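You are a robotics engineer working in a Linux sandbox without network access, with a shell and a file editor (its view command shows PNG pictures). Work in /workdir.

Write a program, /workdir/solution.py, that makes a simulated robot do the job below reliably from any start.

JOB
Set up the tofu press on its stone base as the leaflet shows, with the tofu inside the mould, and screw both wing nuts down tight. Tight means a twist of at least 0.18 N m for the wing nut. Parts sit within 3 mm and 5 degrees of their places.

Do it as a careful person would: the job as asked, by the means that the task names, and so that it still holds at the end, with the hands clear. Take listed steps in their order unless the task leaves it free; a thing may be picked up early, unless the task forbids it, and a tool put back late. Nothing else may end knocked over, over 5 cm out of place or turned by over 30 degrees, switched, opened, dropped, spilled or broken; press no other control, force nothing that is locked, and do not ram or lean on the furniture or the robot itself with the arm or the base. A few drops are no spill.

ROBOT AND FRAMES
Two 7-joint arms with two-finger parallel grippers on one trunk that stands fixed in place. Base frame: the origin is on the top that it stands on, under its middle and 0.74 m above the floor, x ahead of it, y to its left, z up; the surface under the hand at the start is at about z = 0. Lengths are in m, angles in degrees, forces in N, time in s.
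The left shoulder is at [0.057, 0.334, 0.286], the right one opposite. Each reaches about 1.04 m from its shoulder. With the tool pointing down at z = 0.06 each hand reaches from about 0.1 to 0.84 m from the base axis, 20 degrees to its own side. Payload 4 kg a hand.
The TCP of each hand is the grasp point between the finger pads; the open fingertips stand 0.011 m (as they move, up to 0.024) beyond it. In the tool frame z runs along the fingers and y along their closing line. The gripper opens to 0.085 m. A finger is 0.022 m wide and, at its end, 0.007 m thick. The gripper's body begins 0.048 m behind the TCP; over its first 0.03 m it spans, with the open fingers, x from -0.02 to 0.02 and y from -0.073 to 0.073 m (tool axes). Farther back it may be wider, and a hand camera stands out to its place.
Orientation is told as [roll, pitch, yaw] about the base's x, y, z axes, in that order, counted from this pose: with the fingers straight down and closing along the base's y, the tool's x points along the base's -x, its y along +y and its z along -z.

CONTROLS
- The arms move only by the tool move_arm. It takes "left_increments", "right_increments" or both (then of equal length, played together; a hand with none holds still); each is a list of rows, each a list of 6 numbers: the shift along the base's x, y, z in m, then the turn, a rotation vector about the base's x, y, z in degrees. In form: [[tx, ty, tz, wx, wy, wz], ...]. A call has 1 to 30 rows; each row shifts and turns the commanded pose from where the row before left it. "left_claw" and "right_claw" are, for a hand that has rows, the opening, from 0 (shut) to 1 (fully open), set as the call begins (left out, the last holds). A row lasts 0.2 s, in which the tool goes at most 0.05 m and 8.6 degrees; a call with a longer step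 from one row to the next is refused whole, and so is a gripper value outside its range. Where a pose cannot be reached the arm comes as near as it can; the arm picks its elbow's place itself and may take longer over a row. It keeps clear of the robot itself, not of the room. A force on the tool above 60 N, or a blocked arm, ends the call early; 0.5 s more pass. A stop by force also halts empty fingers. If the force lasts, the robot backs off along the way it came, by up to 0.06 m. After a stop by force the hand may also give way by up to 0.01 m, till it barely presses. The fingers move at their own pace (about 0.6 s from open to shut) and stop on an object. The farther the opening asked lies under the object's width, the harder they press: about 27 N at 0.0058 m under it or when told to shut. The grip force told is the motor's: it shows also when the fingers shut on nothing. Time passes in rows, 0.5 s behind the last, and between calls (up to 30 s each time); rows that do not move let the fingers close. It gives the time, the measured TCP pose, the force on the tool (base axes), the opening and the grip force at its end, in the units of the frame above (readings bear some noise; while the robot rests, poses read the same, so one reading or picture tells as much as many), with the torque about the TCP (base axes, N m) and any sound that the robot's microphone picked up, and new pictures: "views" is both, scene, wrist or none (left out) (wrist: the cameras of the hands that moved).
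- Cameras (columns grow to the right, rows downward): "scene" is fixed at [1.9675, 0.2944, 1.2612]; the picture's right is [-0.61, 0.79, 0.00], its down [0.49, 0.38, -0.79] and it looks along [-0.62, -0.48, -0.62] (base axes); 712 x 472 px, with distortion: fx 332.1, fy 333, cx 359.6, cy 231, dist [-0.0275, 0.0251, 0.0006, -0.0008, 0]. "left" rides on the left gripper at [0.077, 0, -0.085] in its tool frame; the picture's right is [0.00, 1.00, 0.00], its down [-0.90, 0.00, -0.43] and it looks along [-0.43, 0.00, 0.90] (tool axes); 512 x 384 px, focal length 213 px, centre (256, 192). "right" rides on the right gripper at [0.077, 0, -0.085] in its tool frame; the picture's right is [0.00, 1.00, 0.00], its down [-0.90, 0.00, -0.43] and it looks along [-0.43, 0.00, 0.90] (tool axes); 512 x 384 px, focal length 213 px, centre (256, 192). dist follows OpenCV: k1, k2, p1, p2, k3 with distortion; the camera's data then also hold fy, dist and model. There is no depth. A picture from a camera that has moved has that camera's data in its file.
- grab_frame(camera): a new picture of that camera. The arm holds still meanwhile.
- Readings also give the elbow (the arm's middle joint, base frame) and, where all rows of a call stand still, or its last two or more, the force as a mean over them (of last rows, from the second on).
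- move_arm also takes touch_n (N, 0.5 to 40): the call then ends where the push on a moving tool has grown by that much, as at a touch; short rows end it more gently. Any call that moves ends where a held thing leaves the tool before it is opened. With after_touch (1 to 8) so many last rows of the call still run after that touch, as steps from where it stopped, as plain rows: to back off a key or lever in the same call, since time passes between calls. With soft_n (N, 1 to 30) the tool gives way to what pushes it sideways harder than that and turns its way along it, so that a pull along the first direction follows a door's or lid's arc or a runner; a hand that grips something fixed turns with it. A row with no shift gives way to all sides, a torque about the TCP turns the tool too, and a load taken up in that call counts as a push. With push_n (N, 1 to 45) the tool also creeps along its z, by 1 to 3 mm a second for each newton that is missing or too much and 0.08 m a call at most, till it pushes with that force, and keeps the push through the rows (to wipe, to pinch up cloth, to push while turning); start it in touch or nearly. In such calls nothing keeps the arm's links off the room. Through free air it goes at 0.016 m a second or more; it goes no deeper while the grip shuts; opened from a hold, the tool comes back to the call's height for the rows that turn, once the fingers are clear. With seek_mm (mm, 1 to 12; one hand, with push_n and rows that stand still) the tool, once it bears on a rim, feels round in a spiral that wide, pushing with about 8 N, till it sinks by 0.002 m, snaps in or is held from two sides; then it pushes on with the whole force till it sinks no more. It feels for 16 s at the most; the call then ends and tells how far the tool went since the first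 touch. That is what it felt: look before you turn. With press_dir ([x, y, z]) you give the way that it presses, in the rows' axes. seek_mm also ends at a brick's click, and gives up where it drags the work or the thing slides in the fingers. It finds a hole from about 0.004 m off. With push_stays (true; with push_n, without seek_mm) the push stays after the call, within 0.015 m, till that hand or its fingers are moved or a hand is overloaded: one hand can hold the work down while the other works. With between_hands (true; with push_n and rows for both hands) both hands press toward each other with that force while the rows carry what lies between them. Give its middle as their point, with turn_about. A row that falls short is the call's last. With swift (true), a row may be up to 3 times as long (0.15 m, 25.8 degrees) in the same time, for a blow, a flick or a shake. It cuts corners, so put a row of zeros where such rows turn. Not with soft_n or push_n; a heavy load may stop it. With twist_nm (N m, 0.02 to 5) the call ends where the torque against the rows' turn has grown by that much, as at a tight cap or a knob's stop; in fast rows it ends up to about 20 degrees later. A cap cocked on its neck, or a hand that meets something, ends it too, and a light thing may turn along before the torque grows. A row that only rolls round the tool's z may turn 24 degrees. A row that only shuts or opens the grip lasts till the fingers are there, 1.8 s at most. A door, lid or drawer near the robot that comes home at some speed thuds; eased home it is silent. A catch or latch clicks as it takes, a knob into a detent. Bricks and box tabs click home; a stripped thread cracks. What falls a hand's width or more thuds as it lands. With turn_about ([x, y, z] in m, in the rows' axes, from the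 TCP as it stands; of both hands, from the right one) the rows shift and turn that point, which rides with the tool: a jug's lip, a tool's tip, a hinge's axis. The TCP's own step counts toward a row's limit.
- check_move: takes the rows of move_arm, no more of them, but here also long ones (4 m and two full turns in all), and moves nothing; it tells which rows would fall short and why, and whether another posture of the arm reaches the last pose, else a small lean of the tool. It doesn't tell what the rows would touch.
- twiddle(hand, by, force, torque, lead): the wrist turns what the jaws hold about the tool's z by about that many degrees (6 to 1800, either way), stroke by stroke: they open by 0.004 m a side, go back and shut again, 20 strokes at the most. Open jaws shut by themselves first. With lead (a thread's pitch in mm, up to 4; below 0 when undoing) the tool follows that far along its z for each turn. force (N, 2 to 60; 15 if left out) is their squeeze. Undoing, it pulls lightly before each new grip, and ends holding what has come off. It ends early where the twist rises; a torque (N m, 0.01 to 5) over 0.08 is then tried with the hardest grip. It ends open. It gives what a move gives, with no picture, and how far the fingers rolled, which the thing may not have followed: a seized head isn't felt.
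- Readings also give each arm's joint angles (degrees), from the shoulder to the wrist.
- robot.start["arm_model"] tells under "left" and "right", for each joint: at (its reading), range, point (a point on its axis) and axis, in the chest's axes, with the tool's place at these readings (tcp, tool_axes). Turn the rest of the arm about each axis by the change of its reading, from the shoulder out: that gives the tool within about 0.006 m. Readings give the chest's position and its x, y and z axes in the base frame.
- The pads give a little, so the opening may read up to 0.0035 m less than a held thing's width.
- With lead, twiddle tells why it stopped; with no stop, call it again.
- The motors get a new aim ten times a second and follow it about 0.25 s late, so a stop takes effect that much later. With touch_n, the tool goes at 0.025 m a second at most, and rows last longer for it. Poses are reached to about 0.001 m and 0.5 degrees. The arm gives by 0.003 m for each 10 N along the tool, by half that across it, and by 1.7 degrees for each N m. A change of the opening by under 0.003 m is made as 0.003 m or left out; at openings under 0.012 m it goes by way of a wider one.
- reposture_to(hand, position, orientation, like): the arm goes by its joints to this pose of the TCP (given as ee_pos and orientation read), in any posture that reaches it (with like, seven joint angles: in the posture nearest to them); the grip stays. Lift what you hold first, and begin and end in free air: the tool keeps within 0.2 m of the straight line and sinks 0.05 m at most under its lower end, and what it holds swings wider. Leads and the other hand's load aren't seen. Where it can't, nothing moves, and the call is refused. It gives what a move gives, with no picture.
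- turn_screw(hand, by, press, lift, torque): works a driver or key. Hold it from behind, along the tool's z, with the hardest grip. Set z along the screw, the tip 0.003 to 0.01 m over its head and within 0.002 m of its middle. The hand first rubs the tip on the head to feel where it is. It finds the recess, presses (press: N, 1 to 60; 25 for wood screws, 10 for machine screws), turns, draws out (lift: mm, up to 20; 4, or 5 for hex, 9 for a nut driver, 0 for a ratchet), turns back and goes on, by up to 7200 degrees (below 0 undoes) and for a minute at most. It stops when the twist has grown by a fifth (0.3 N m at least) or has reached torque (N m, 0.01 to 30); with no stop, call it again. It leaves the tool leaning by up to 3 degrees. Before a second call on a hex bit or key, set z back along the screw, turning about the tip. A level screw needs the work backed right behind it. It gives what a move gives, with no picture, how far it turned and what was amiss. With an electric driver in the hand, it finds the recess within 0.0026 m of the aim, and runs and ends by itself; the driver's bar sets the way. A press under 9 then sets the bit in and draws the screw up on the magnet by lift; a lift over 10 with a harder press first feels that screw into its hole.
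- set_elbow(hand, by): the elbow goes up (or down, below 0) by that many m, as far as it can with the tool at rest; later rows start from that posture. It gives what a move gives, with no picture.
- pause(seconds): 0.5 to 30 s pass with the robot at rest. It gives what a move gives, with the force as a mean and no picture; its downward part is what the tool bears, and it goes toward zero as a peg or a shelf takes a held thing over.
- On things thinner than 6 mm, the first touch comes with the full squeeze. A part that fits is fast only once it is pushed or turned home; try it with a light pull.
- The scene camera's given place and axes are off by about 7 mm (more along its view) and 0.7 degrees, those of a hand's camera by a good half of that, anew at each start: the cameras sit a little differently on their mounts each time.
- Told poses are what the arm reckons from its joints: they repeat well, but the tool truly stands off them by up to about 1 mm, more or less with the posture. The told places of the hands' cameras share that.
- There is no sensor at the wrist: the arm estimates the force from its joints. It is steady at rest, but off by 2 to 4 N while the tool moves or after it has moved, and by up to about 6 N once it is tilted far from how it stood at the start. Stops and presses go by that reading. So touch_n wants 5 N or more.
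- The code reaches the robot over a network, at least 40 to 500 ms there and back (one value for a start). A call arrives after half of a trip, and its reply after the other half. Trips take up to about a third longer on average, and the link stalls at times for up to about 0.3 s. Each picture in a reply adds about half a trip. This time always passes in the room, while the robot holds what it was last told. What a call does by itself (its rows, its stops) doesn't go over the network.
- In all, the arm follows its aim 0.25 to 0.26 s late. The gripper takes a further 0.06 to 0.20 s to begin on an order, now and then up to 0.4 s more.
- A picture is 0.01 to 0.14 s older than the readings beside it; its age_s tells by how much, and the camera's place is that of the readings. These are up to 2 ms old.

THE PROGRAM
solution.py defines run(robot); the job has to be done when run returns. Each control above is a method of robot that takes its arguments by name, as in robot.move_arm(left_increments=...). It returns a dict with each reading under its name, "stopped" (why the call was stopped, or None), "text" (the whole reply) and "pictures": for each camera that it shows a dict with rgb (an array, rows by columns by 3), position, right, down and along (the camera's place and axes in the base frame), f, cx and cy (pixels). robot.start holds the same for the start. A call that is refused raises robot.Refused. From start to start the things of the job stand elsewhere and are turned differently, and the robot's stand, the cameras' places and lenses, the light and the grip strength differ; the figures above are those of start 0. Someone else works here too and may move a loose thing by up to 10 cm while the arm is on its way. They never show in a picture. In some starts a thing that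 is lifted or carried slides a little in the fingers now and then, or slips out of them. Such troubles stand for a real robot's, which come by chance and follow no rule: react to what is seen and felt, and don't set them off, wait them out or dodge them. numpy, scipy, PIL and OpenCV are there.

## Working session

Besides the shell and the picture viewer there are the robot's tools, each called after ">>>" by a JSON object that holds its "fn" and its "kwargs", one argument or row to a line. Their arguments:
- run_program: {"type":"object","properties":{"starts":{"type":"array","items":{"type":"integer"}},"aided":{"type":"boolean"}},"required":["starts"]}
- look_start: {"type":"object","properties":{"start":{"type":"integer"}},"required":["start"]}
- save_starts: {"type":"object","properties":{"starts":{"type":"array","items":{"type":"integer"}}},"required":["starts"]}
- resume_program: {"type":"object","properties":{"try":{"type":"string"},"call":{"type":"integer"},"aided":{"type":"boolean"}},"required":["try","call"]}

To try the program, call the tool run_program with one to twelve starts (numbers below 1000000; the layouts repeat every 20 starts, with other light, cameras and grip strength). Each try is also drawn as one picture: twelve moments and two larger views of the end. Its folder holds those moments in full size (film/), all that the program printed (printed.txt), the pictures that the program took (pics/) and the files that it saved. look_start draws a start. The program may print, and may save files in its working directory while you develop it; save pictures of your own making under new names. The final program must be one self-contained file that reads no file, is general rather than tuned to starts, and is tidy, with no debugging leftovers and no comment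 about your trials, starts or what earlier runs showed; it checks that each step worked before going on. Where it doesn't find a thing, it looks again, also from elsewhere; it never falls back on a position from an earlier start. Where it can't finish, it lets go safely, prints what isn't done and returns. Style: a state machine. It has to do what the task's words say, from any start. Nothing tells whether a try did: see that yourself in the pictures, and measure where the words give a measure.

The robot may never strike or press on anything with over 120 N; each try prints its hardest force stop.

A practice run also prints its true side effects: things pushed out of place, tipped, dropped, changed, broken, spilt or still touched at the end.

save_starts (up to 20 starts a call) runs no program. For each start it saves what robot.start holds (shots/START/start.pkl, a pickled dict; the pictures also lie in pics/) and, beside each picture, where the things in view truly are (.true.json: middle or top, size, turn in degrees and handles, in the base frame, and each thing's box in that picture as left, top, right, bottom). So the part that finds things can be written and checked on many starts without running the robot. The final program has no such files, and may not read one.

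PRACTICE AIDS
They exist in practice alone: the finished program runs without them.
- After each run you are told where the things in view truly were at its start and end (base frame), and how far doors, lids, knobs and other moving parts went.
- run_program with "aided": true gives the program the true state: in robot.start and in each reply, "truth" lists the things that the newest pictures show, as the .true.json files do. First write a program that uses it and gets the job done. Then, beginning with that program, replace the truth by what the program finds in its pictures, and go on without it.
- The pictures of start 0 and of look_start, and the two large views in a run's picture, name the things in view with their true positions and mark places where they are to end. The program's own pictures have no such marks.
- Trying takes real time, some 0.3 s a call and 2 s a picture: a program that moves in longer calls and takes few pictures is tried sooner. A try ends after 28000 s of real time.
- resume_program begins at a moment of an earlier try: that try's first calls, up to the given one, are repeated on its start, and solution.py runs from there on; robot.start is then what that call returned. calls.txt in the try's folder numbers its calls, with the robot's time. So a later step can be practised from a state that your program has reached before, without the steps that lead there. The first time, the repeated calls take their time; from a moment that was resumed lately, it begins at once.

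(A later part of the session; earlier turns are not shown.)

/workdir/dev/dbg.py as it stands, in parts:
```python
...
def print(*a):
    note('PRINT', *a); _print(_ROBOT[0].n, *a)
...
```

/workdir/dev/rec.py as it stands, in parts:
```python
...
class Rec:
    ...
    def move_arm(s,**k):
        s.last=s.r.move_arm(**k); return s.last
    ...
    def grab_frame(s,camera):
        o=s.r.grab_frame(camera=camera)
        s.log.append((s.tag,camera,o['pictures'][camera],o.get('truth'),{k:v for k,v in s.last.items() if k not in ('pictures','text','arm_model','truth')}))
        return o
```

```bash
cd /workdir && ./n 032_start3 640 760 "$(cat X)|stray|stroke|twists" | head -70; cat dev/show.py
```

```text
 641 slides [0.48 0.7 0.69 0.65]
 641 watch [0.58 0.86 0.31 0.52] chg [0.9 0.1 -4. 0. -0. -0.] err [-0.6 -0.9 7.8 0. -0.1 0.] F 35 T[-1 1 1]/1
 644 watch [0.62 0.49 0.25 0.52] chg [0.7 -0. -2.5 -0.2 -0.4 -0.] err [-0.4 -0.8 6.8 -0.1 0.2 -0.2] F 38 T[-1 0 2]/1
 647 slides [0.73 0.74 0.73 0.71]
 647 watch [0.62 0.87 0.25 0.51] chg [1. -0. -3. -0.1 0.1 0.] err [-0.6 -0.8 7.9 -0. -0. -0.2] F 40 T[-1 0 1]/1
 650 slides [0.66 0.68 0.69 0.63]
 650 watch [0.55 0.86 0.21 0.51] chg [1.2 0. -3.3 0.1 0.1 -0.1] err [-0.9 -0.8 7.9 -0. -0.1 -0.2] F 43 T[-1 1 1]/1
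 653 slides [0.62 0.63 0.62 0.58]
 653 watch [0.43 0.87 0.2 0.49] chg [0.6 0.1 -2.7 -0.1 -0.2 0.1] err [-0.8 -0.7 7.9 -0. -0.1 -0.2] F 47 T[-1 0 1]/1
 656 watch [0.41 0.86 0.21 0.49] chg [0.1 -0. -0.2 -0.1 -0.2 0.1] err [-0.9 -0.7 7.8 -0.1 -0. -0.1] F 54 T[-1 0 1]/1
 657 stop: stopped in row 2 (left hand): the force on the tool passed its limit at 60 N (the readings are from after the stop); the commanded pose is now the measured one
 659 watch [0.47 0.85 0.17 0.51] chg [0.3 0.1 -0.4 0.1 -0.2 -0.1] err [-0.8 -0.1 11.3 -0.1 -0.3 -0.2] F 6 T[0 0 0]/1
 659 BLOCKED 11.98
 662 watch [0.43 0.83 0.18 0.5] chg [0.2 -0.1 -0. 0.4 -0. 0.] err [-0.9 -0.5 14.3 -0.4 -0.2 -0.1] F -2 T[-1 1 0]/0
 665 watch [0.45 0.86 0.18 0.5] chg [0. -0. -0. 0.2 0. 0.] err [-0.8 -0.8 13.9 -0.5 0. -0.3] F 0 T[0 0 1]/0
 665 BLOCKED 14.11
 668 watch [0.52 0.89 0.21 0.47] chg [-0.3 0. -0. -0.1 -0.1 -0.1] err [-0.7 -0.2 21.7 -0.4 0. -0.2] F 0 T[-1 0 0]/0
 671 watch [0.51 0.85 0.18 0.5] chg [0.2 -0. -0.1 0. 0.1 0.] err [-0.9 -0.1 13.5 -0. -0.4 0.] F 0 T[-1 1 0]/1
 671 BLOCKED 14.36
 671 PRINT crossbar: it does not go home
 671 start_over crossbar
 678 spot [424 -6 273] [0.7 0.26 -0.66] 3.40
 680 watch [0.5 0.93 0.36 0.43] chg [1. 0. 0.3 -0.3 -0.2 -0.1] err [-0.7 0.1 55. 0.5 -0. 0.2] F 1 T[-1 1 0]/1
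 683 PRINT crossbar: the press is no longer where it was seen
 683 find_press crossbar
 701 spot [425 -9 274] [0.7 0.26 -0.66] 3.28
 703 slides [0.32 0.73 0.67 0.75]
 703 watch [0.59 0.89 0.37 0.42] chg [-1.5 -0.1 6.3 -0. -1.5 -0.1] err [-2.9 -0.7 49.3 -0.5 -1.9 0.2] F -1 T[-1 2 0]/2
 706 watch [0.6 0.89 0.36 0.47] chg [-0.2 0.1 -0.2 -0.1 -0.1 -0.1] err [0.1 0.9 38.7 0.2 0.2 0.2] F 0 T[0 2 0]/1
 709 watch [0.57 0.91 0.34 0.46] chg [0. -0. 0. -0.1 0. 0.] err [0.4 -0.6 36.9 0.2 0.2 0.2] F 0 T[-1 1 0]/1
 712 watch [0.6 0.83 0.33 0.45] chg [-0.2 -0. -0.1 0.3 0.1 0.1] err [0.3 0.3 34.3 -0. -0.3 -0.2] F 0 T[-1 2 0]/1
 715 watch [0.61 0.83 0.34 0.43] chg [0.3 0. 0.1 0.1 -0.1 0.] err [-0.5 -0.6 33.3 -0.1 -0.3 -0.1] F 0 T[-1 1 0]/1
 718 watch [0.61 0.84 0.33 0.44] chg [0. -0. -0. 0. -0. 0.] err [-0.2 0.6 34.3 -0.1 0.4 -0.1] F -2 T[-1 1 0]/1
 721 watch [0.62 0.83 0.32 0.47] chg [-0.2 -0. 0.1 -0. 0.1 0.] err [-0. 0.2 32.9 -0.1 0. 0.1] F -1 T[-1 1 0]/1
 724 watch [0.61 0.84 0.33 0.46] chg [-0.1 0. -0.1 0.1 -0.1 -0.] err [0.1 0.3 33.8 -0.1 -0. 0.2] F -1 T[-1 1 1]/1
 727 watch [0.6 0.85 0.33 0.44] chg [0.1 -0. 0. 0. -0. 0.] err [-0. 0.3 33.6 -0.1 -0. 0.2] F -1 T[-1 1 1]/1
 730 watch [0.57 0.84 0.33 0.45] chg [-0. 0. -0.1 -0. -0. -0.] err [-0.1 0.3 33.3 -0.1 -0.1 -0.2] F -2 T[-1 1 0]/1
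 733 watch [0.59 0.84 0.34 0.43] chg [0.2 -0. 0.1 -0. -0. 0.] err [-0.3 0.3 33.3 -0.1 -0.1 -0.3] F -2 T[-1 1 0]/1
 736 watch [0.61 0.86 0.34 0.45] chg [-0.2 -0. 0.1 -0. 0. 0.] err [0. -0.1 33.9 0.3 0.3 0.2] F -1 T[-1 2 1]/1
 739 watch [0.58 0.83 0.33 0.46] chg [0.1 0. -0.2 0. 0. -0.] err [0.2 0.1 33.4 -0.1 -0.1 0.2] F 0 T[0 1 0]/1
 742 watch [0.59 0.84 0.34 0.44] chg [0.1 0. 0.1 -0.1 -0. -0.] err [-0.1 -0.4 31.7 -0.1 -0.3 0.3] F 0 T[-1 2 1]/1
 742 BLOCKED 32.26
 742 PRINT crossbar: it does not go home
 742 start_over crossbar
 749 spot [424 -6 274] [0.7 0.26 -0.66] 3.38
 751 watch [0.6 0.93 0.36 0.48] chg [-0.3 -0. -0.1 -0. -0.1 -0.] err [0.1 -0.2 56.2 0. -0.2 -0.3] F 0 T[-1 1 0]/1
 754 watch [0.6 0.88 0.35 0.44] chg [0.4 0.1 0.1 -0.3 -0.1 -0.1] err [-0.3 0.3 38.2 0.2 -0.3 -0.2] F -2 T[-1 1 0]/1
 757 watch [0.61 0.9 0.33 0.47] chg [0.1 0. -0.1 -0. 0. -0.] err [0.7 0.1 36.8 0.4 0. 0.1] F -1 T[-1 1 1]/1
 760 watch [0.6 0.82 0.34 0.49] chg [-0.2 -0.1 -0.1 0.2 0. 0.1] err [0.1 0. 34. 0.2 0. 0.1] F 0 T[0 2 0]/1
# usage: show.py run call [call...] -> overlay of the recorded things on pictures (or plain picture)
exec(open('/workdir/dev/lib.py').read())
import os
run=sys.argv[1]; run=run if os.path.isdir(run) else sorted(glob.glob(f'/workdir/runs/{run}*'))[-1]
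P,R=pickle.load(open(run+'/log.pkl','rb')); R={r['n']:r for r in R}
def view(n):
    h,p,t,s=P[n]; a=FakeArm(h); a.opening=min(85,s[h+'_grip_width']*1000); a.outline_margin=1.5*MM; a.grey=np.ones(3); v=View(p,a); v.rgb=p['rgb']; v.truth=t; v.state=s; things=[]
    ms=[r['mount'] for r in R.values() if r['hand']==h]
    if ms: a.mount=ms[-1]
    if n in R:
        a.mount=R[n]['mount']; v.error=R[n]['error']; things=[Thing(k,T) for k,T in R[n]['things'] if k!='hand']
    return v,things
if __name__=='__main__' and len(sys.argv)>2:
    ims=[]; sc=float(os.environ.get('S',2)); crop=os.environ.get('C')
    for a in sys.argv[2:]:
        plain=a.endswith('p'); n=int(a.rstrip('p')); n=min(P,key=lambda k:abs(k-n))
        v,things=view(n); im=draw(v,[] if plain else things,scale=sc,crop=False)
        if crop:
            x0,y0,x1,y1=[int(int(c)*sc) for c in crop.split(',')]; im=im[y0:y1,x0:x1].copy()
        cv2.putText(im,str(n),(5,20),0,0.7,(0,0,255),2); ims.append(im)
    cv2.imwrite('/workdir/v/s.png',tile(ims,2100))
```

```bash
cd /workdir && ./n 032_start3 480 642 "$(cat X)|stray|stroke|twists" | cut -c1-150 | head -70; S=2 python dev/show.py 032_start3 640 641
```

```text
 481 watch [0.71 0.46 0.52 0.53] chg [-0.1 -0.1 -0.3 0.9 0.6 -0.1] err [0.4 -0.3 -0.3 -0.6 -0.2 0.3] F 1 T[-1 2 1]/1
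 492 INSPECT pressing board 0.79 [0.6 -0.29 0.05] [0.55 0.27 0.27] T[-1 1 1]/0
 498 examine 0.89 [502.83 -189.72 23.68] [0. -0.01 1.] T[-1 2 -1]/0
 498 plan [('right', 'fit', 0, 54, [524, 29, 83])]
 505 pick 0.97 [-0.28 -0.41 -0.05] 40.80 31.00 [2.2 1. -0.4] T[-1 2 -1]/0
 512 spot [506 134 243] [0.13 -0.74 -0.66] 2.27
 514 watch [0.8 0.53 0.67 0.39] chg [-0.7 -0.6 0.2 0. 0.1 0.1] err [1.2 0.2 51.3 -0.3 -0.2 0.1] F 0 T[-1 1 -1]/1
 517 watch [0.88 0.63 0.64 0.4] chg [-0.5 -0.3 0.2 0.1 -0.1 -0.3] err [-0.1 0.3 33. 0.1 0.1 0.3] F 0 T[-1 1 0]/0
 520 watch [0.91 0.67 0.65 0.4] chg [-0.3 -0.2 0.2 0.1 -0.1 -0.1] err [0. 0.4 30.7 0.2 0.1 -0.1] F 0 T[-1 1 0]/0
 523 watch [0.86 0.68 0.66 0.4] chg [-0. -0.1 0. 0. 0.1 -0.1] err [-0. 0.6 28.3 0.1 0.1 -0.] F 0 T[-1 2 -1]/0
 526 watch [0.87 0.65 0.65 0.39] chg [-0.1 -0.1 0.1 0. -0. -0.1] err [0.1 0.5 28.5 0.1 0. 0.1] F 0 T[-1 1 0]/0
 529 watch [0.86 0.63 0.65 0.4] chg [-0.1 -0.1 0. 0.1 -0.2 -0.2] err [-0.2 -0.2 24.3 0.3 -0.1 0.2] F 0 T[-1 0 -1]/0
 532 watch [0.89 0.83 0.65 0.39] chg [-0.4 -0.1 0.3 0. -0.4 0.2] err [0.2 0.4 0.6 0.2 -0.3 0.1] F 2 T[0 1 0]/0
 543 INSPECT block 0.87 [-0.16 0.58 0.69] [-0.01 0.24 0.16] T[-1 2 0]/0
 551 examine 0.91 [525. 400.11 19.06] [-0. 0.01 1.] T[0 0 1]/0
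 551 plan [('left', 'fit', 0, 52, [524, 28, 120])]
 558 pick 0.91 [0.71 -0.55 -0.36] 28.10 30.80 [-0.7 1.1 2.] T[0 0 1]/0
 564 spot [424 -9 273] [0.7 0.26 -0.66] 3.65
 566 watch [0.64 0.74 0.44 0.5] chg [1.1 0. 2.1 0.5 0.4 0.2] err [-2.4 0.4 54.2 -0.6 0.2 0.2] F -1 T[-1 1 -1]/0
 569 watch [0.66 0.9 0.42 0.5] chg [0.6 -0. 0.8 0.1 0.1 0.1] err [-0.5 0.7 38.7 -0.3 -0.1 0.] F -1 T[-1 1 0]/0
 572 watch [0.67 0.86 0.4 0.5] chg [-0.1 -0.1 0.6 0.2 0.1 0.1] err [-0.2 -0.1 35.9 -0.1 0.3 0.] F -2 T[-1 1 0]/1
 575 watch [0.69 0.87 0.4 0.49] chg [0.2 -0. 0.1 0.2 0. 0.] err [-0.3 -0.1 34.3 -0.2 0.3 0.1] F -2 T[-1 0 0]/1
 578 watch [0.66 0.83 0.4 0.5] chg [0. -0. -0.2 0.1 -0. 0.] err [-0.6 0.1 33.4 0.1 -0.1 -0.5] F 0 T[-1 1 0]/1
 581 watch [0.66 0.85 0.42 0.49] chg [0.2 0. 0.1 0. 0. -0.] err [-0.1 0. 33.1 -0.2 -0.4 0.1] F -1 T[-1 0 1]/1
 584 watch [0.65 0.89 0.41 0.51] chg [-0.1 0. 0.1 -0. 0. -0.] err [-0.4 0.5 28.5 -0.2 -0.1 -0.] F 0 T[-1 1 0]/1
 587 watch [0.68 0.88 0.38 0.52] chg [-0.2 -0. 0.1 -0.1 -0. -0.] err [-0.5 0. 8. 0.2 -0.1 -0.1] F 1 T[-1 1 1]/1
 587 BLOCKED 8.21
 590 watch [0.67 0.86 0.37 0.51] chg [-0.1 -0.1 0.2 0.2 0. 0.] err [-0.6 0.2 14.7 0.1 0. -0.1] F -2 T[-1 1 0]/1
 593 watch [0.68 0.89 0.38 0.55] chg [0.1 0. -0. -0.2 -0.1 -0.] err [-0.5 -0.9 7.8 -0.1 -0.1 -0.1] F 5 T[-1 1 1]/1
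 596 watch [0.68 0.89 0.38 0.51] chg [0. 0. 0. -0.1 -0.1 -0.] err [-0.5 -0.9 7.9 -0.1 -0.1 -0.1] F 1 T[-1 1 1]/1
 596 BLOCKED 8.07
 599 watch [0.63 0.86 0.39 0.52] chg [0.1 -0.1 -0. 0.2 0. 0.1] err [-0.6 -0.5 14.4 0.3 -0. 0.2] F -3 T[-1 1 0]/1
 602 watch [0.69 0.88 0.36 0.53] chg [-0.1 0. 0.2 -0.2 -0.4 -0.1] err [-0.5 -1. 7.9 -0.2 0. -0.] F 4 T[-1 1 1]/0
 605 watch [0.7 0.87 0.35 0.54] chg [-0.1 0. -0.1 -0. -0.1 0.] err [-0.6 -1. 7.8 -0.4 -0. -0.1] F 12 T[-1 1 1]/0
 608 watch [0.7 0.86 0.34 0.54] chg [0.2 0. -0. -0.1 -0.1 -0.] err [-0.7 -1. 7.8 -0.4 -0.1 -0.1] F 20 T[-1 1 1]/0
 611 watch [0.73 0.81 0.33 0.52] chg [0.1 0. -1. 0.1 -0.6 -0.] err [-0.7 -1.1 7.4 -0.2 0.2 -0.1] F 25 T[-1 1 1]/0
 614 slides [0.4 0.7 0.74 0.75]
 614 watch [0.6 0.89 0.35 0.51] chg [1.6 0. -5.8 0. -0.1 0.3] err [-0.7 -0.8 8.6 0.6 -0.4 -0.3] F 0 T[-1 0 0]/1
 614 BLOCKED 9.57
 617 watch [0.62 0.91 0.34 0.54] chg [-0.1 0. -0.3 0.1 -0. -0.] err [-0.7 -0.5 15. 0.7 -1.4 -0.4] F -3 T[-1 1 1]/2
 620 watch [0.61 0.87 0.36 0.51] chg [0.3 -0. 0.2 -0. -0.3 0.] err [-0.6 -0.6 7.9 -0. -0.1 0.2] F 4 T[-1 0 1]/1
 623 watch [0.61 0.86 0.36 0.52] chg [0.1 -0. -0.1 -0. -0.2 -0.] err [-0.7 -0.6 7.8 -0.3 -0. 0.2] F 13 T[-1 1 1]/0
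 626 watch [0.6 0.86 0.34 0.53] chg [0. -0. 0.1 0.1 -0.5 -0.2] err [-0.6 -0.8 7.8 -0.2 0.1 0.1] F 19 T[-1 1 1]/0
 629 watch [0.62 0.82 0.34 0.53] chg [0.1 0.1 -0.6 -0. -0.6 -0.1] err [-0.7 -0.7 7.6 -0.4 0.1 0.2] F 26 T[-1 1 1]/0
 632 watch [0.61 0.79 0.33 0.53] chg [0.4 -0. -1.3 0.1 -0. -0.] err [-0.6 -0.8 7.5 -0.2 -0.1 0.1] F 32 T[-1 1 1]/0
 635 slides [0.42 0.69 0.68 0.64]
 635 watch [0.6 0.87 0.34 0.52] chg [0.9 -0. -4.3 0.1 -0.2 0.] err [-0.6 -0.8 7.9 0. -0.1 0.1] F 33 T[-1 1 1]/1
 638 slides [0.41 0.65 0.65 0.61]
 638 watch [0.53 0.87 0.32 0.52] chg [1.1 0.1 -3.5 -0.2 -0.1 -0.1] err [-0.7 -0.8 7.9 0.1 -0.2 0.] F 34 T[-1 1 1]/1
 641 slides [0.48 0.7 0.69 0.65]
 641 watch [0.58 0.86 0.31 0.52] chg [0.9 0.1 -4. 0. -0. -0.] err [-0.6 -0.9 7.8 0. -0.1 0.] F 35 T[-1 1 1]/1
```

View /workdir/v/s.png

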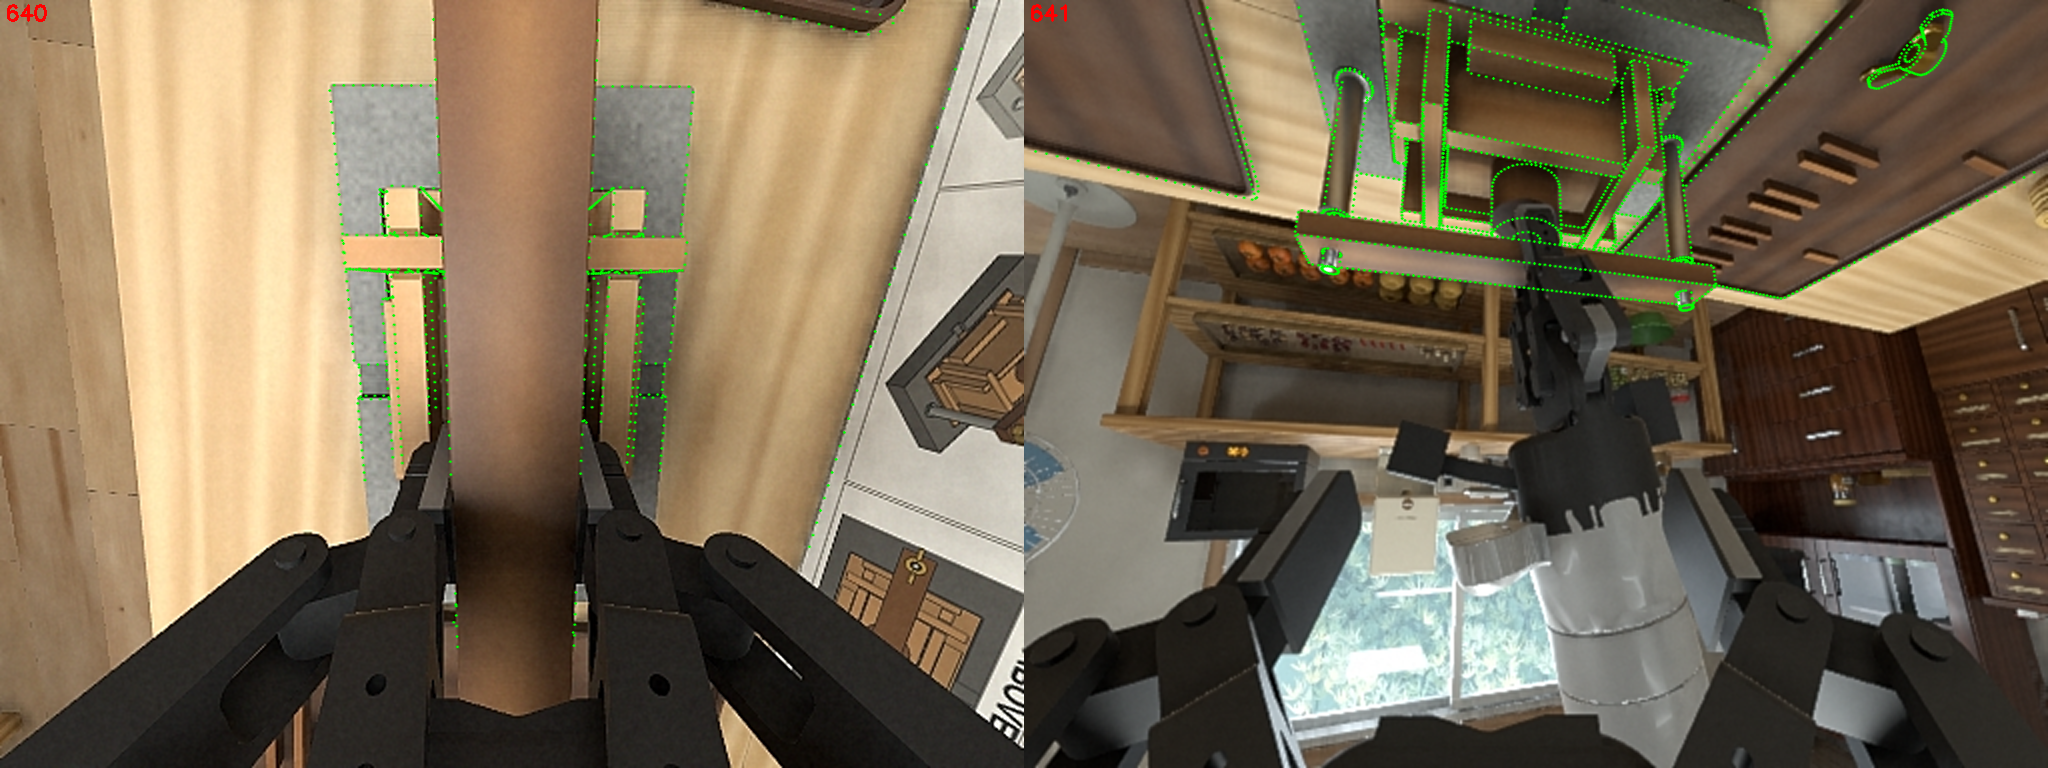

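```bash
cd /workdir && for r in 032_start14 032_start17; do ./n $r 0 9999 "$(cat X)|stray|stroke|twists|slides" | grep -A9 -B4 "BLOCKED 7" | grep -E "watch|BLOCK" | sed -E 's/watch \[[^]]*\] //' | head -16; echo; done; S=7 C=130,80,200,150 python dev/show.py 032_start3 596p 587p 590p 578p
```

```text
 691 chg [-0. -0. 0.1 0.1 -0. 0.] err [0.5 -0.2 33.2 -0.2 0. 0.1] F -2 T[0 -1 1]/1
 694 chg [-0.1 -0. -0.1 0. 0.1 0.] err [-0.4 0. 34. -0.2 -0. 0.] F 0 T[0 -1 0]/1
 697 chg [0.1 0.1 0. -0.2 0. -0.] err [-0.5 0.2 29.2 -0.1 0. 0.1] F 0 T[0 -1 1]/1
 700 chg [-0.5 -0.1 -0.5 0.8 -0.3 0.2] err [0.3 -0.4 7.4 -0.2 -0.1 0.] F 2 T[0 -1 1]/1
 700 BLOCKED 7.69
 703 chg [-0.1 0. 0.1 -0.2 -0. -0.] err [0.5 -0.6 15.4 -0. -0.2 0.] F -2 T[0 -2 1]/1
 706 chg [-0.2 -0.1 -0.3 0.4 -0.2 0.1] err [0.5 0.4 7.5 -0.3 -0.2 -0.] F 0 T[0 -2 1]/1
 706 BLOCKED 7.99
 709 chg [-0. -0. 0.3 -0. 0. -0.] err [0.4 0.1 15.2 -0.3 -0.3 -0.1] F -1 T[0 -1 1]/1
 712 chg [-0.2 -0.1 -0.4 0.4 -1.5 0.2] err [0.3 0.3 4.5 -0.4 -1.1 -0.1] F 3 T[0 -2 1]/2
 715 chg [0.1 -0. -0.1 0.2 -2.2 0.1] err [0.1 -0.4 2.6 -0.1 -0.8 -0.1] F 2 T[0 -1 1]/2

 549 chg [0.1 0. 0.2 -0.1 0. -0.] err [0.1 0.1 34.8 0. 0.1 0.1] F 1 T[0 0 1]/1
 552 chg [0. 0. -0.1 -0. -0. -0.] err [0.1 0. 33.2 0. 0.1 0.2] F 1 T[0 0 0]/1
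 555 chg [0. 0. 0. -0.1 0. -0.] err [0. -0.2 29.1 0. 0.1 0.1] F 1 T[0 0 1]/1
 558 chg [-0.1 0.1 0. -0.3 -0.2 -0.] err [-0.2 -0.5 6.5 -0.3 0.6 0.] F 2 T[0 1 0]/1
 558 BLOCKED 7.80
 561 chg [0. 0. 0.2 -0.1 -0.1 -0.] err [-0.7 -0.5 14.4 -0.4 0.1 -0.] F -2 T[0 0 0]/1
 564 chg [-0.1 0. -0.1 -0. -0.2 -0.] err [0.4 -0.1 6. -0.2 0.8 0.2] F 2 T[0 0 1]/1
 564 BLOCKED 7.62
 567 chg [0.1 0. 0.2 -0. -0.1 -0.] err [0.1 0. 14.1 -0.3 0.4 0.2] F -1 T[0 0 1]/1
 570 chg [-0.2 -0. -0.1 0. -0. 0.] err [-0. 0.3 3.2 -0.2 -0.1 0.2] F 2 T[-1 0 0]/0
```

View /workdir/v/s.png

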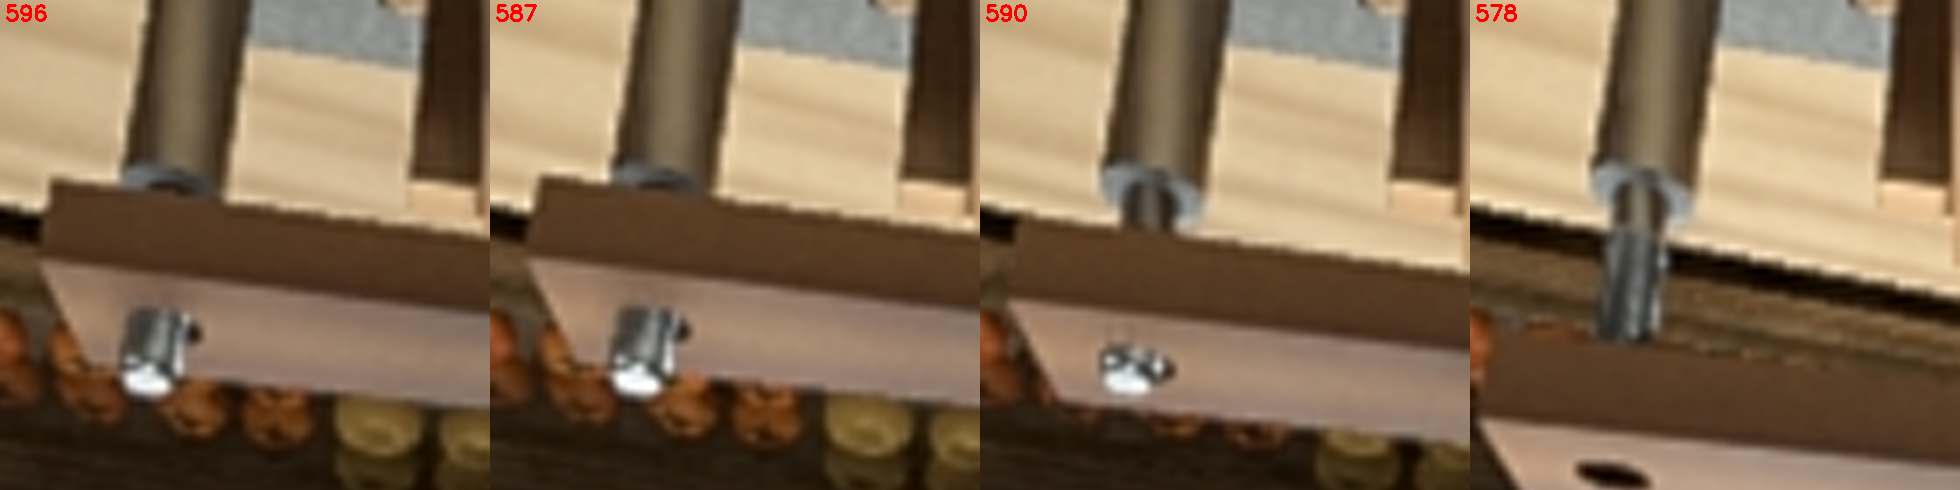

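```bash
cd /workdir && cat > solution.py <<'E'
def run(robot):
    print(robot.start['left_ee_pos'], robot.start['left_ft_force'])
    r = robot.move_arm(left_increments=[[0.0]*6]*3, push_n=7, seek_mm=2, press_dir=[0,0,-1])
    print(r['text'][:900])
    r = robot.grab_frame(camera='right')
    print([(t['name'], t['centre'], t['tilt']) for t in r['truth'] if 'cross' in t['name']])
E
ls runs | grep 032
```

```text
032_start0
032_start1
032_start13
032_start14
032_start15
032_start16
032_start17
032_start18
032_start19
032_start3
032_start6
032_start8
```

>>> {"fn": "resume_program", "kwargs": {
  "try": "032_start3",
  "call": 596,
  "aided": true
}}

```text
start 3: the program ran to its end; ended at 746 s after 2 calls; force stops 0; side effects: tofu block is still touched; tofu bar is still touched; picture: runs/033_start3/film.png
truly, at the start (base frame, m): stone press base middle [0.524, 0.03, 0.076], turned 96.0 degrees; drain board middle [0.606, -0.285, 0.019], turned 87.0 degrees; block of tofu middle [0.491, -0.329, 0.023], turned 87.0 degrees; pressing board middle [0.411, -0.325, 0.024], turned 87.0 degrees; round pressure block middle [0.502, -0.188, 0.023], turned -48.0 degrees; press crossbar middle [0.525, 0.4, 0.02], turned -180.0 degrees; long mould board middle [0.54, 0.28, 0.035], turned 90.0 degrees; short mould board middle [0.64, 0.28, 0.035], turned 90.0 degrees; long mould board middle [0.49, 0.28, 0.035], turned 90.0 degrees; short mould board middle [0.59, 0.28, 0.035], turned 90.0 degrees; wing nut middle [0.427, -0.223, 0.014], turned -101.0 degrees; wing nut middle [0.416, 0.238, 0.014], turned 10.0 degrees; mould board tray middle [0.525, 0.315, 0.009], turned 90.0 degrees; tofu press leaflet middle [0.24, 0.02, 0.133], turned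 90.0 degrees; tofu tray middle [0.526, -0.281, 0.007], turned 87.0 degrees
truly, at the end (base frame, m): stone press base middle [0.524, 0.03, 0.076], turned 96.0 degrees; drain board middle [0.523, 0.031, 0.036], turned 96.0 degrees; pressing board middle [0.524, 0.031, 0.092], turned 96.0 degrees; round pressure block middle [0.524, 0.03, 0.102], turned -69.0 degrees; press crossbar middle [0.523, 0.03, 0.128], turned 96.0 degrees; long mould board middle [0.49, 0.027, 0.06], turned 96.0 degrees; short mould board middle [0.518, 0.086, 0.06], turned -174.0 degrees; long mould board middle [0.557, 0.034, 0.06], turned 96.0 degrees; short mould board middle [0.53, -0.025, 0.06], turned -174.0 degrees; wing nut middle [0.426, -0.226, 0.014], turned -101.0 degrees; wing nut middle [0.419, 0.238, 0.014], turned 10.0 degrees; tofu press leaflet middle [0.24, 0.02, 0.133], turned 90.0 degrees; mould board tray middle [0.525, 0.315, 0.009], turned 90.0 degrees; tofu tray middle [0.526, -0.281, 0.007], turned 87.0 degrees
[0.5241, 0.0355, 0.1523] [-0.3, -2.5, 0.5]
time: 745.9
left_ee_pos: [0.5223, 0.0337, 0.1445]
left_orientation: [-0.1, 9.4, 96.1]
left_ft_force: [0.5, 0.3, 1.5]
left_mean force: [-0.44, -0.92, 5.96]
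left_moment: [-0.02, 0.15, -0.19]
left_grip_width: 0.0281
left_grasp_force: 30.2
left_joint angles: [8.0, 42.5, -35.2, 84.8, 19.8, 53.5, 38.5]
left_elbow: [0.3399, 0.2971, 0.5991]
right_ee_pos: [0.4255, -0.0072, 0.2754]
right_orientation: [0.3, -48.6, 19.6]
right_ft_force: [1.2, 0.2, -1.5]
right_mean force: [1.13, 0.23, -1.48]
right_moment: [-0.01, 0.44, -0.52]
right_grip_width: 0.0852
right_grasp_force: 0.0
right_joint angles: [17.6, 13.5, -47.9, 125.2, 87.7, 39.3, 67.8]
right_elbow: [0.1519, -0.309, 0.6959]
left joints allow a turn about the tool's z of: [170.0, -270.0]
the left tool went since the first touch: [-0.0017, -0.0016, -0.0078]
chest position: [0.0001, -0.0001, 0.2858]
chest axes: [[1.0, 0.0, 0.0], [0.0, 1.0, 0.0], [0.0, 0
[('press crossbar', [0.523, 0.03, 0.128], 0)]
```

```bash
cd /workdir && ./n 032_start6 0 9999 "$(cat X)|stray|stroke|twists" | grep -E "cal |INSPECT" | cut -c1-150 | head -12;  ./n 032_start6 465 512 "$(cat X)|stray|stroke|twists" | cut -c1-150
```

```text
 26 cal [(0.77), (0.83), (0.81), (0.8), (0.8)] [1.14 1.39 3.84 2.6 1.94 5.09]
 52 cal [(0.76), (0.78), (0.74), (0.8), (0.78)] [-0.37 -5.37 5.16 -2.07 -1.71 0.99]
 107 INSPECT drain board 0.84 [0.32 0.17 -0.24] [-0.04 0.13 0.36] T[0 1 0]/0
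 151 INSPECT tofu 0.83 [0.26 0.46 -0.63] [1.37 0.08 0.15] T[1 1 1]/0
 222 INSPECT long board 0.74 [-0.75 0.38 0.2] [0.7 0.23 0.32] T[-1 0 0]/0
 306 INSPECT long board 0.74 [-0.38 -0.2 0.28] [0.2 0.37 -0.03] T[-1 1 0]/0
 378 INSPECT short board 0.78 [-0.37 0.1 0.82] [-0.2 0.49 -0.1] T[-1 1 0]/0
 450 INSPECT short board 0.83 [-0.36 -0.63 0.21] [-0.26 0.09 0.1] T[-2 1 0]/0
 504 INSPECT pressing board 0.83 [-0.31 2.84 -0.4] [0.4 0.5 -0.01] T[1 1 1]/0
 568 INSPECT pressing board 0.81 [-1.22 3.31 -0.5] [0.47 0.55 0.01] T[0 1 2]/0
 617 INSPECT pressing board 0.84 [-0.41 3.11 -0.53] [0.64 0.49 -0.24] T[1 0 1]/0
 669 INSPECT pressing board 0.85 [-0.88 2.79 -0.42] [0.22 0.57 -0.32] T[1 0 1]/0
 465 pick 0.92 [0.25 -0.08 0.28] 16.00 39.30 [1.1 0. 1.5] T[0 1 1]/0
 471 spot [487 115 177] [-0.23 -0.86 -0.46] 2.16
 473 watch [0.59 0.64 0.7 0.6] chg [0.8 -0.4 -0.4 -0.2 1.1 -0.] err [0.2 -0.9 39.7 -0.6 0.1 0.] F 0 T[0 1 1]/1
 476 watch [0.63 0.65 0.66 0.68] chg [-0.4 -0.3 0.4 -0.1 -0.3 -0.4] err [0.1 0.2 23.3 -0. -0. -0.3] F -1 T[0 0 1]/0
 479 slides [0.62 0.59 0.68 0.36]
 479 watch [0.7 0.61 0.64 0.43] chg [3.1 -0.1 -0.4 0.3 -0.4 0.4] err [0.3 -3.2 20.6 0.4 -0.2 -0.1] F -1 T[-3 1 1]/0
 482 watch [0.47 0.54 0.67 0.41] chg [0.1 -0. 0.1 -0.3 0.4 -0.1] err [0.2 -1.1 18.1 -0.4 0. -0.1] F -1 T[-3 1 1]/1
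 485 watch [0.48 0.59 0.67 0.41] chg [0. -0. 0. -0.2 0.1 -0.1] err [0.3 -0.7 17.7 0.1 -0. -0.] F -1 T[-3 0 0]/0
 488 watch [0.48 0.58 0.64 0.43] chg [0. -0. 0.1 -0. 0.1 -0.] err [-0.1 -0.1 17.7 0. -0. -0.] F -1 T[-3 0 1]/0
 491 watch [0.69 0.45 0.69 0.41] chg [0.8 0. 0. 0.1 2.1 0.1] err [-0.3 -0.6 13.5 -1.2 -0.1 -0.1] F 0 T[-3 0 1]/0
 494 slides [0.46 0.51 0.27 0.31]
 494 watch [0.78 0.41 0.72 0.47] chg [-2.7 -0. -0.2 -0.1 -0.8 0.1] err [-0.2 2. -1. 0.6 0.3 -0.2] F 2 T[-1 1 1]/1
 504 INSPECT pressing board 0.83 [-0.31 2.84 -0.4] [0.4 0.5 -0.01] T[1 1 1]/0
 504 PRINT pressing board: it does not sit in its place
 510 examine 0.37 [497.99 4.85 90.76] [0.02 0.02 1.] T[-33 -30 2]/0
 510 PRINT pressing board: it is not where it was seen
 510 look_nearby pressing board
```

```bash
cd /workdir && S=2 python dev/show.py 032_start6 478 479 478p 479p
```

```text
(no output)
```

View /workdir/v/s.png

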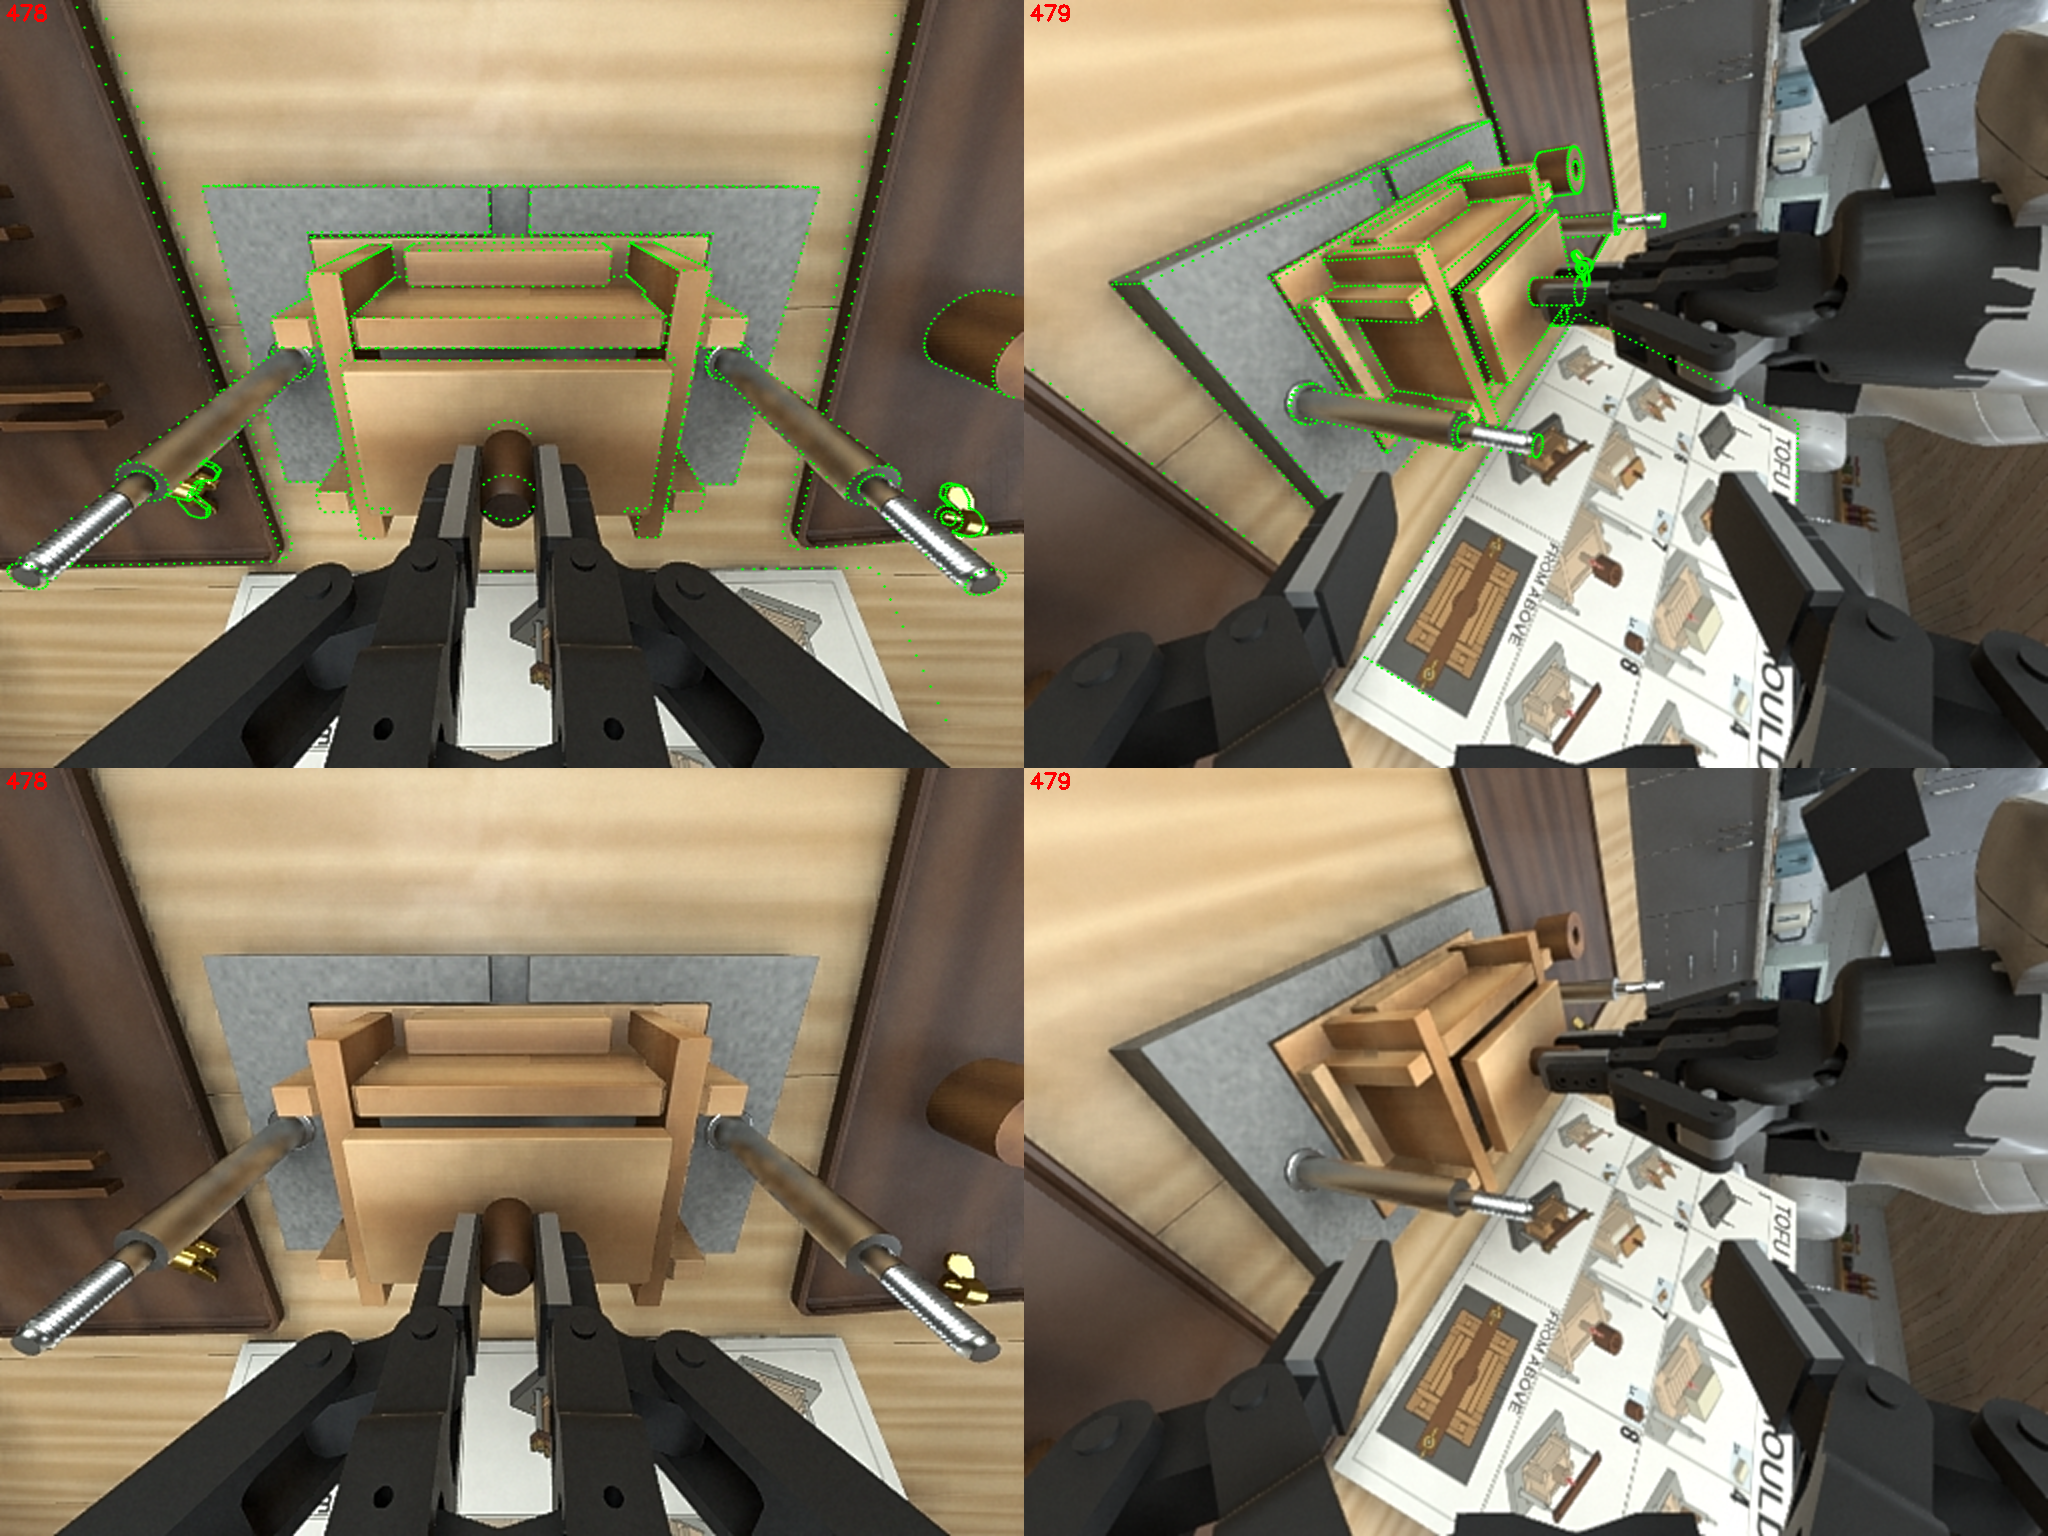

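```bash
cd /workdir && S=5 C=150,120,360,290 python dev/show.py 032_start6 475 478 475p 478p
```

```text
(no output)
```

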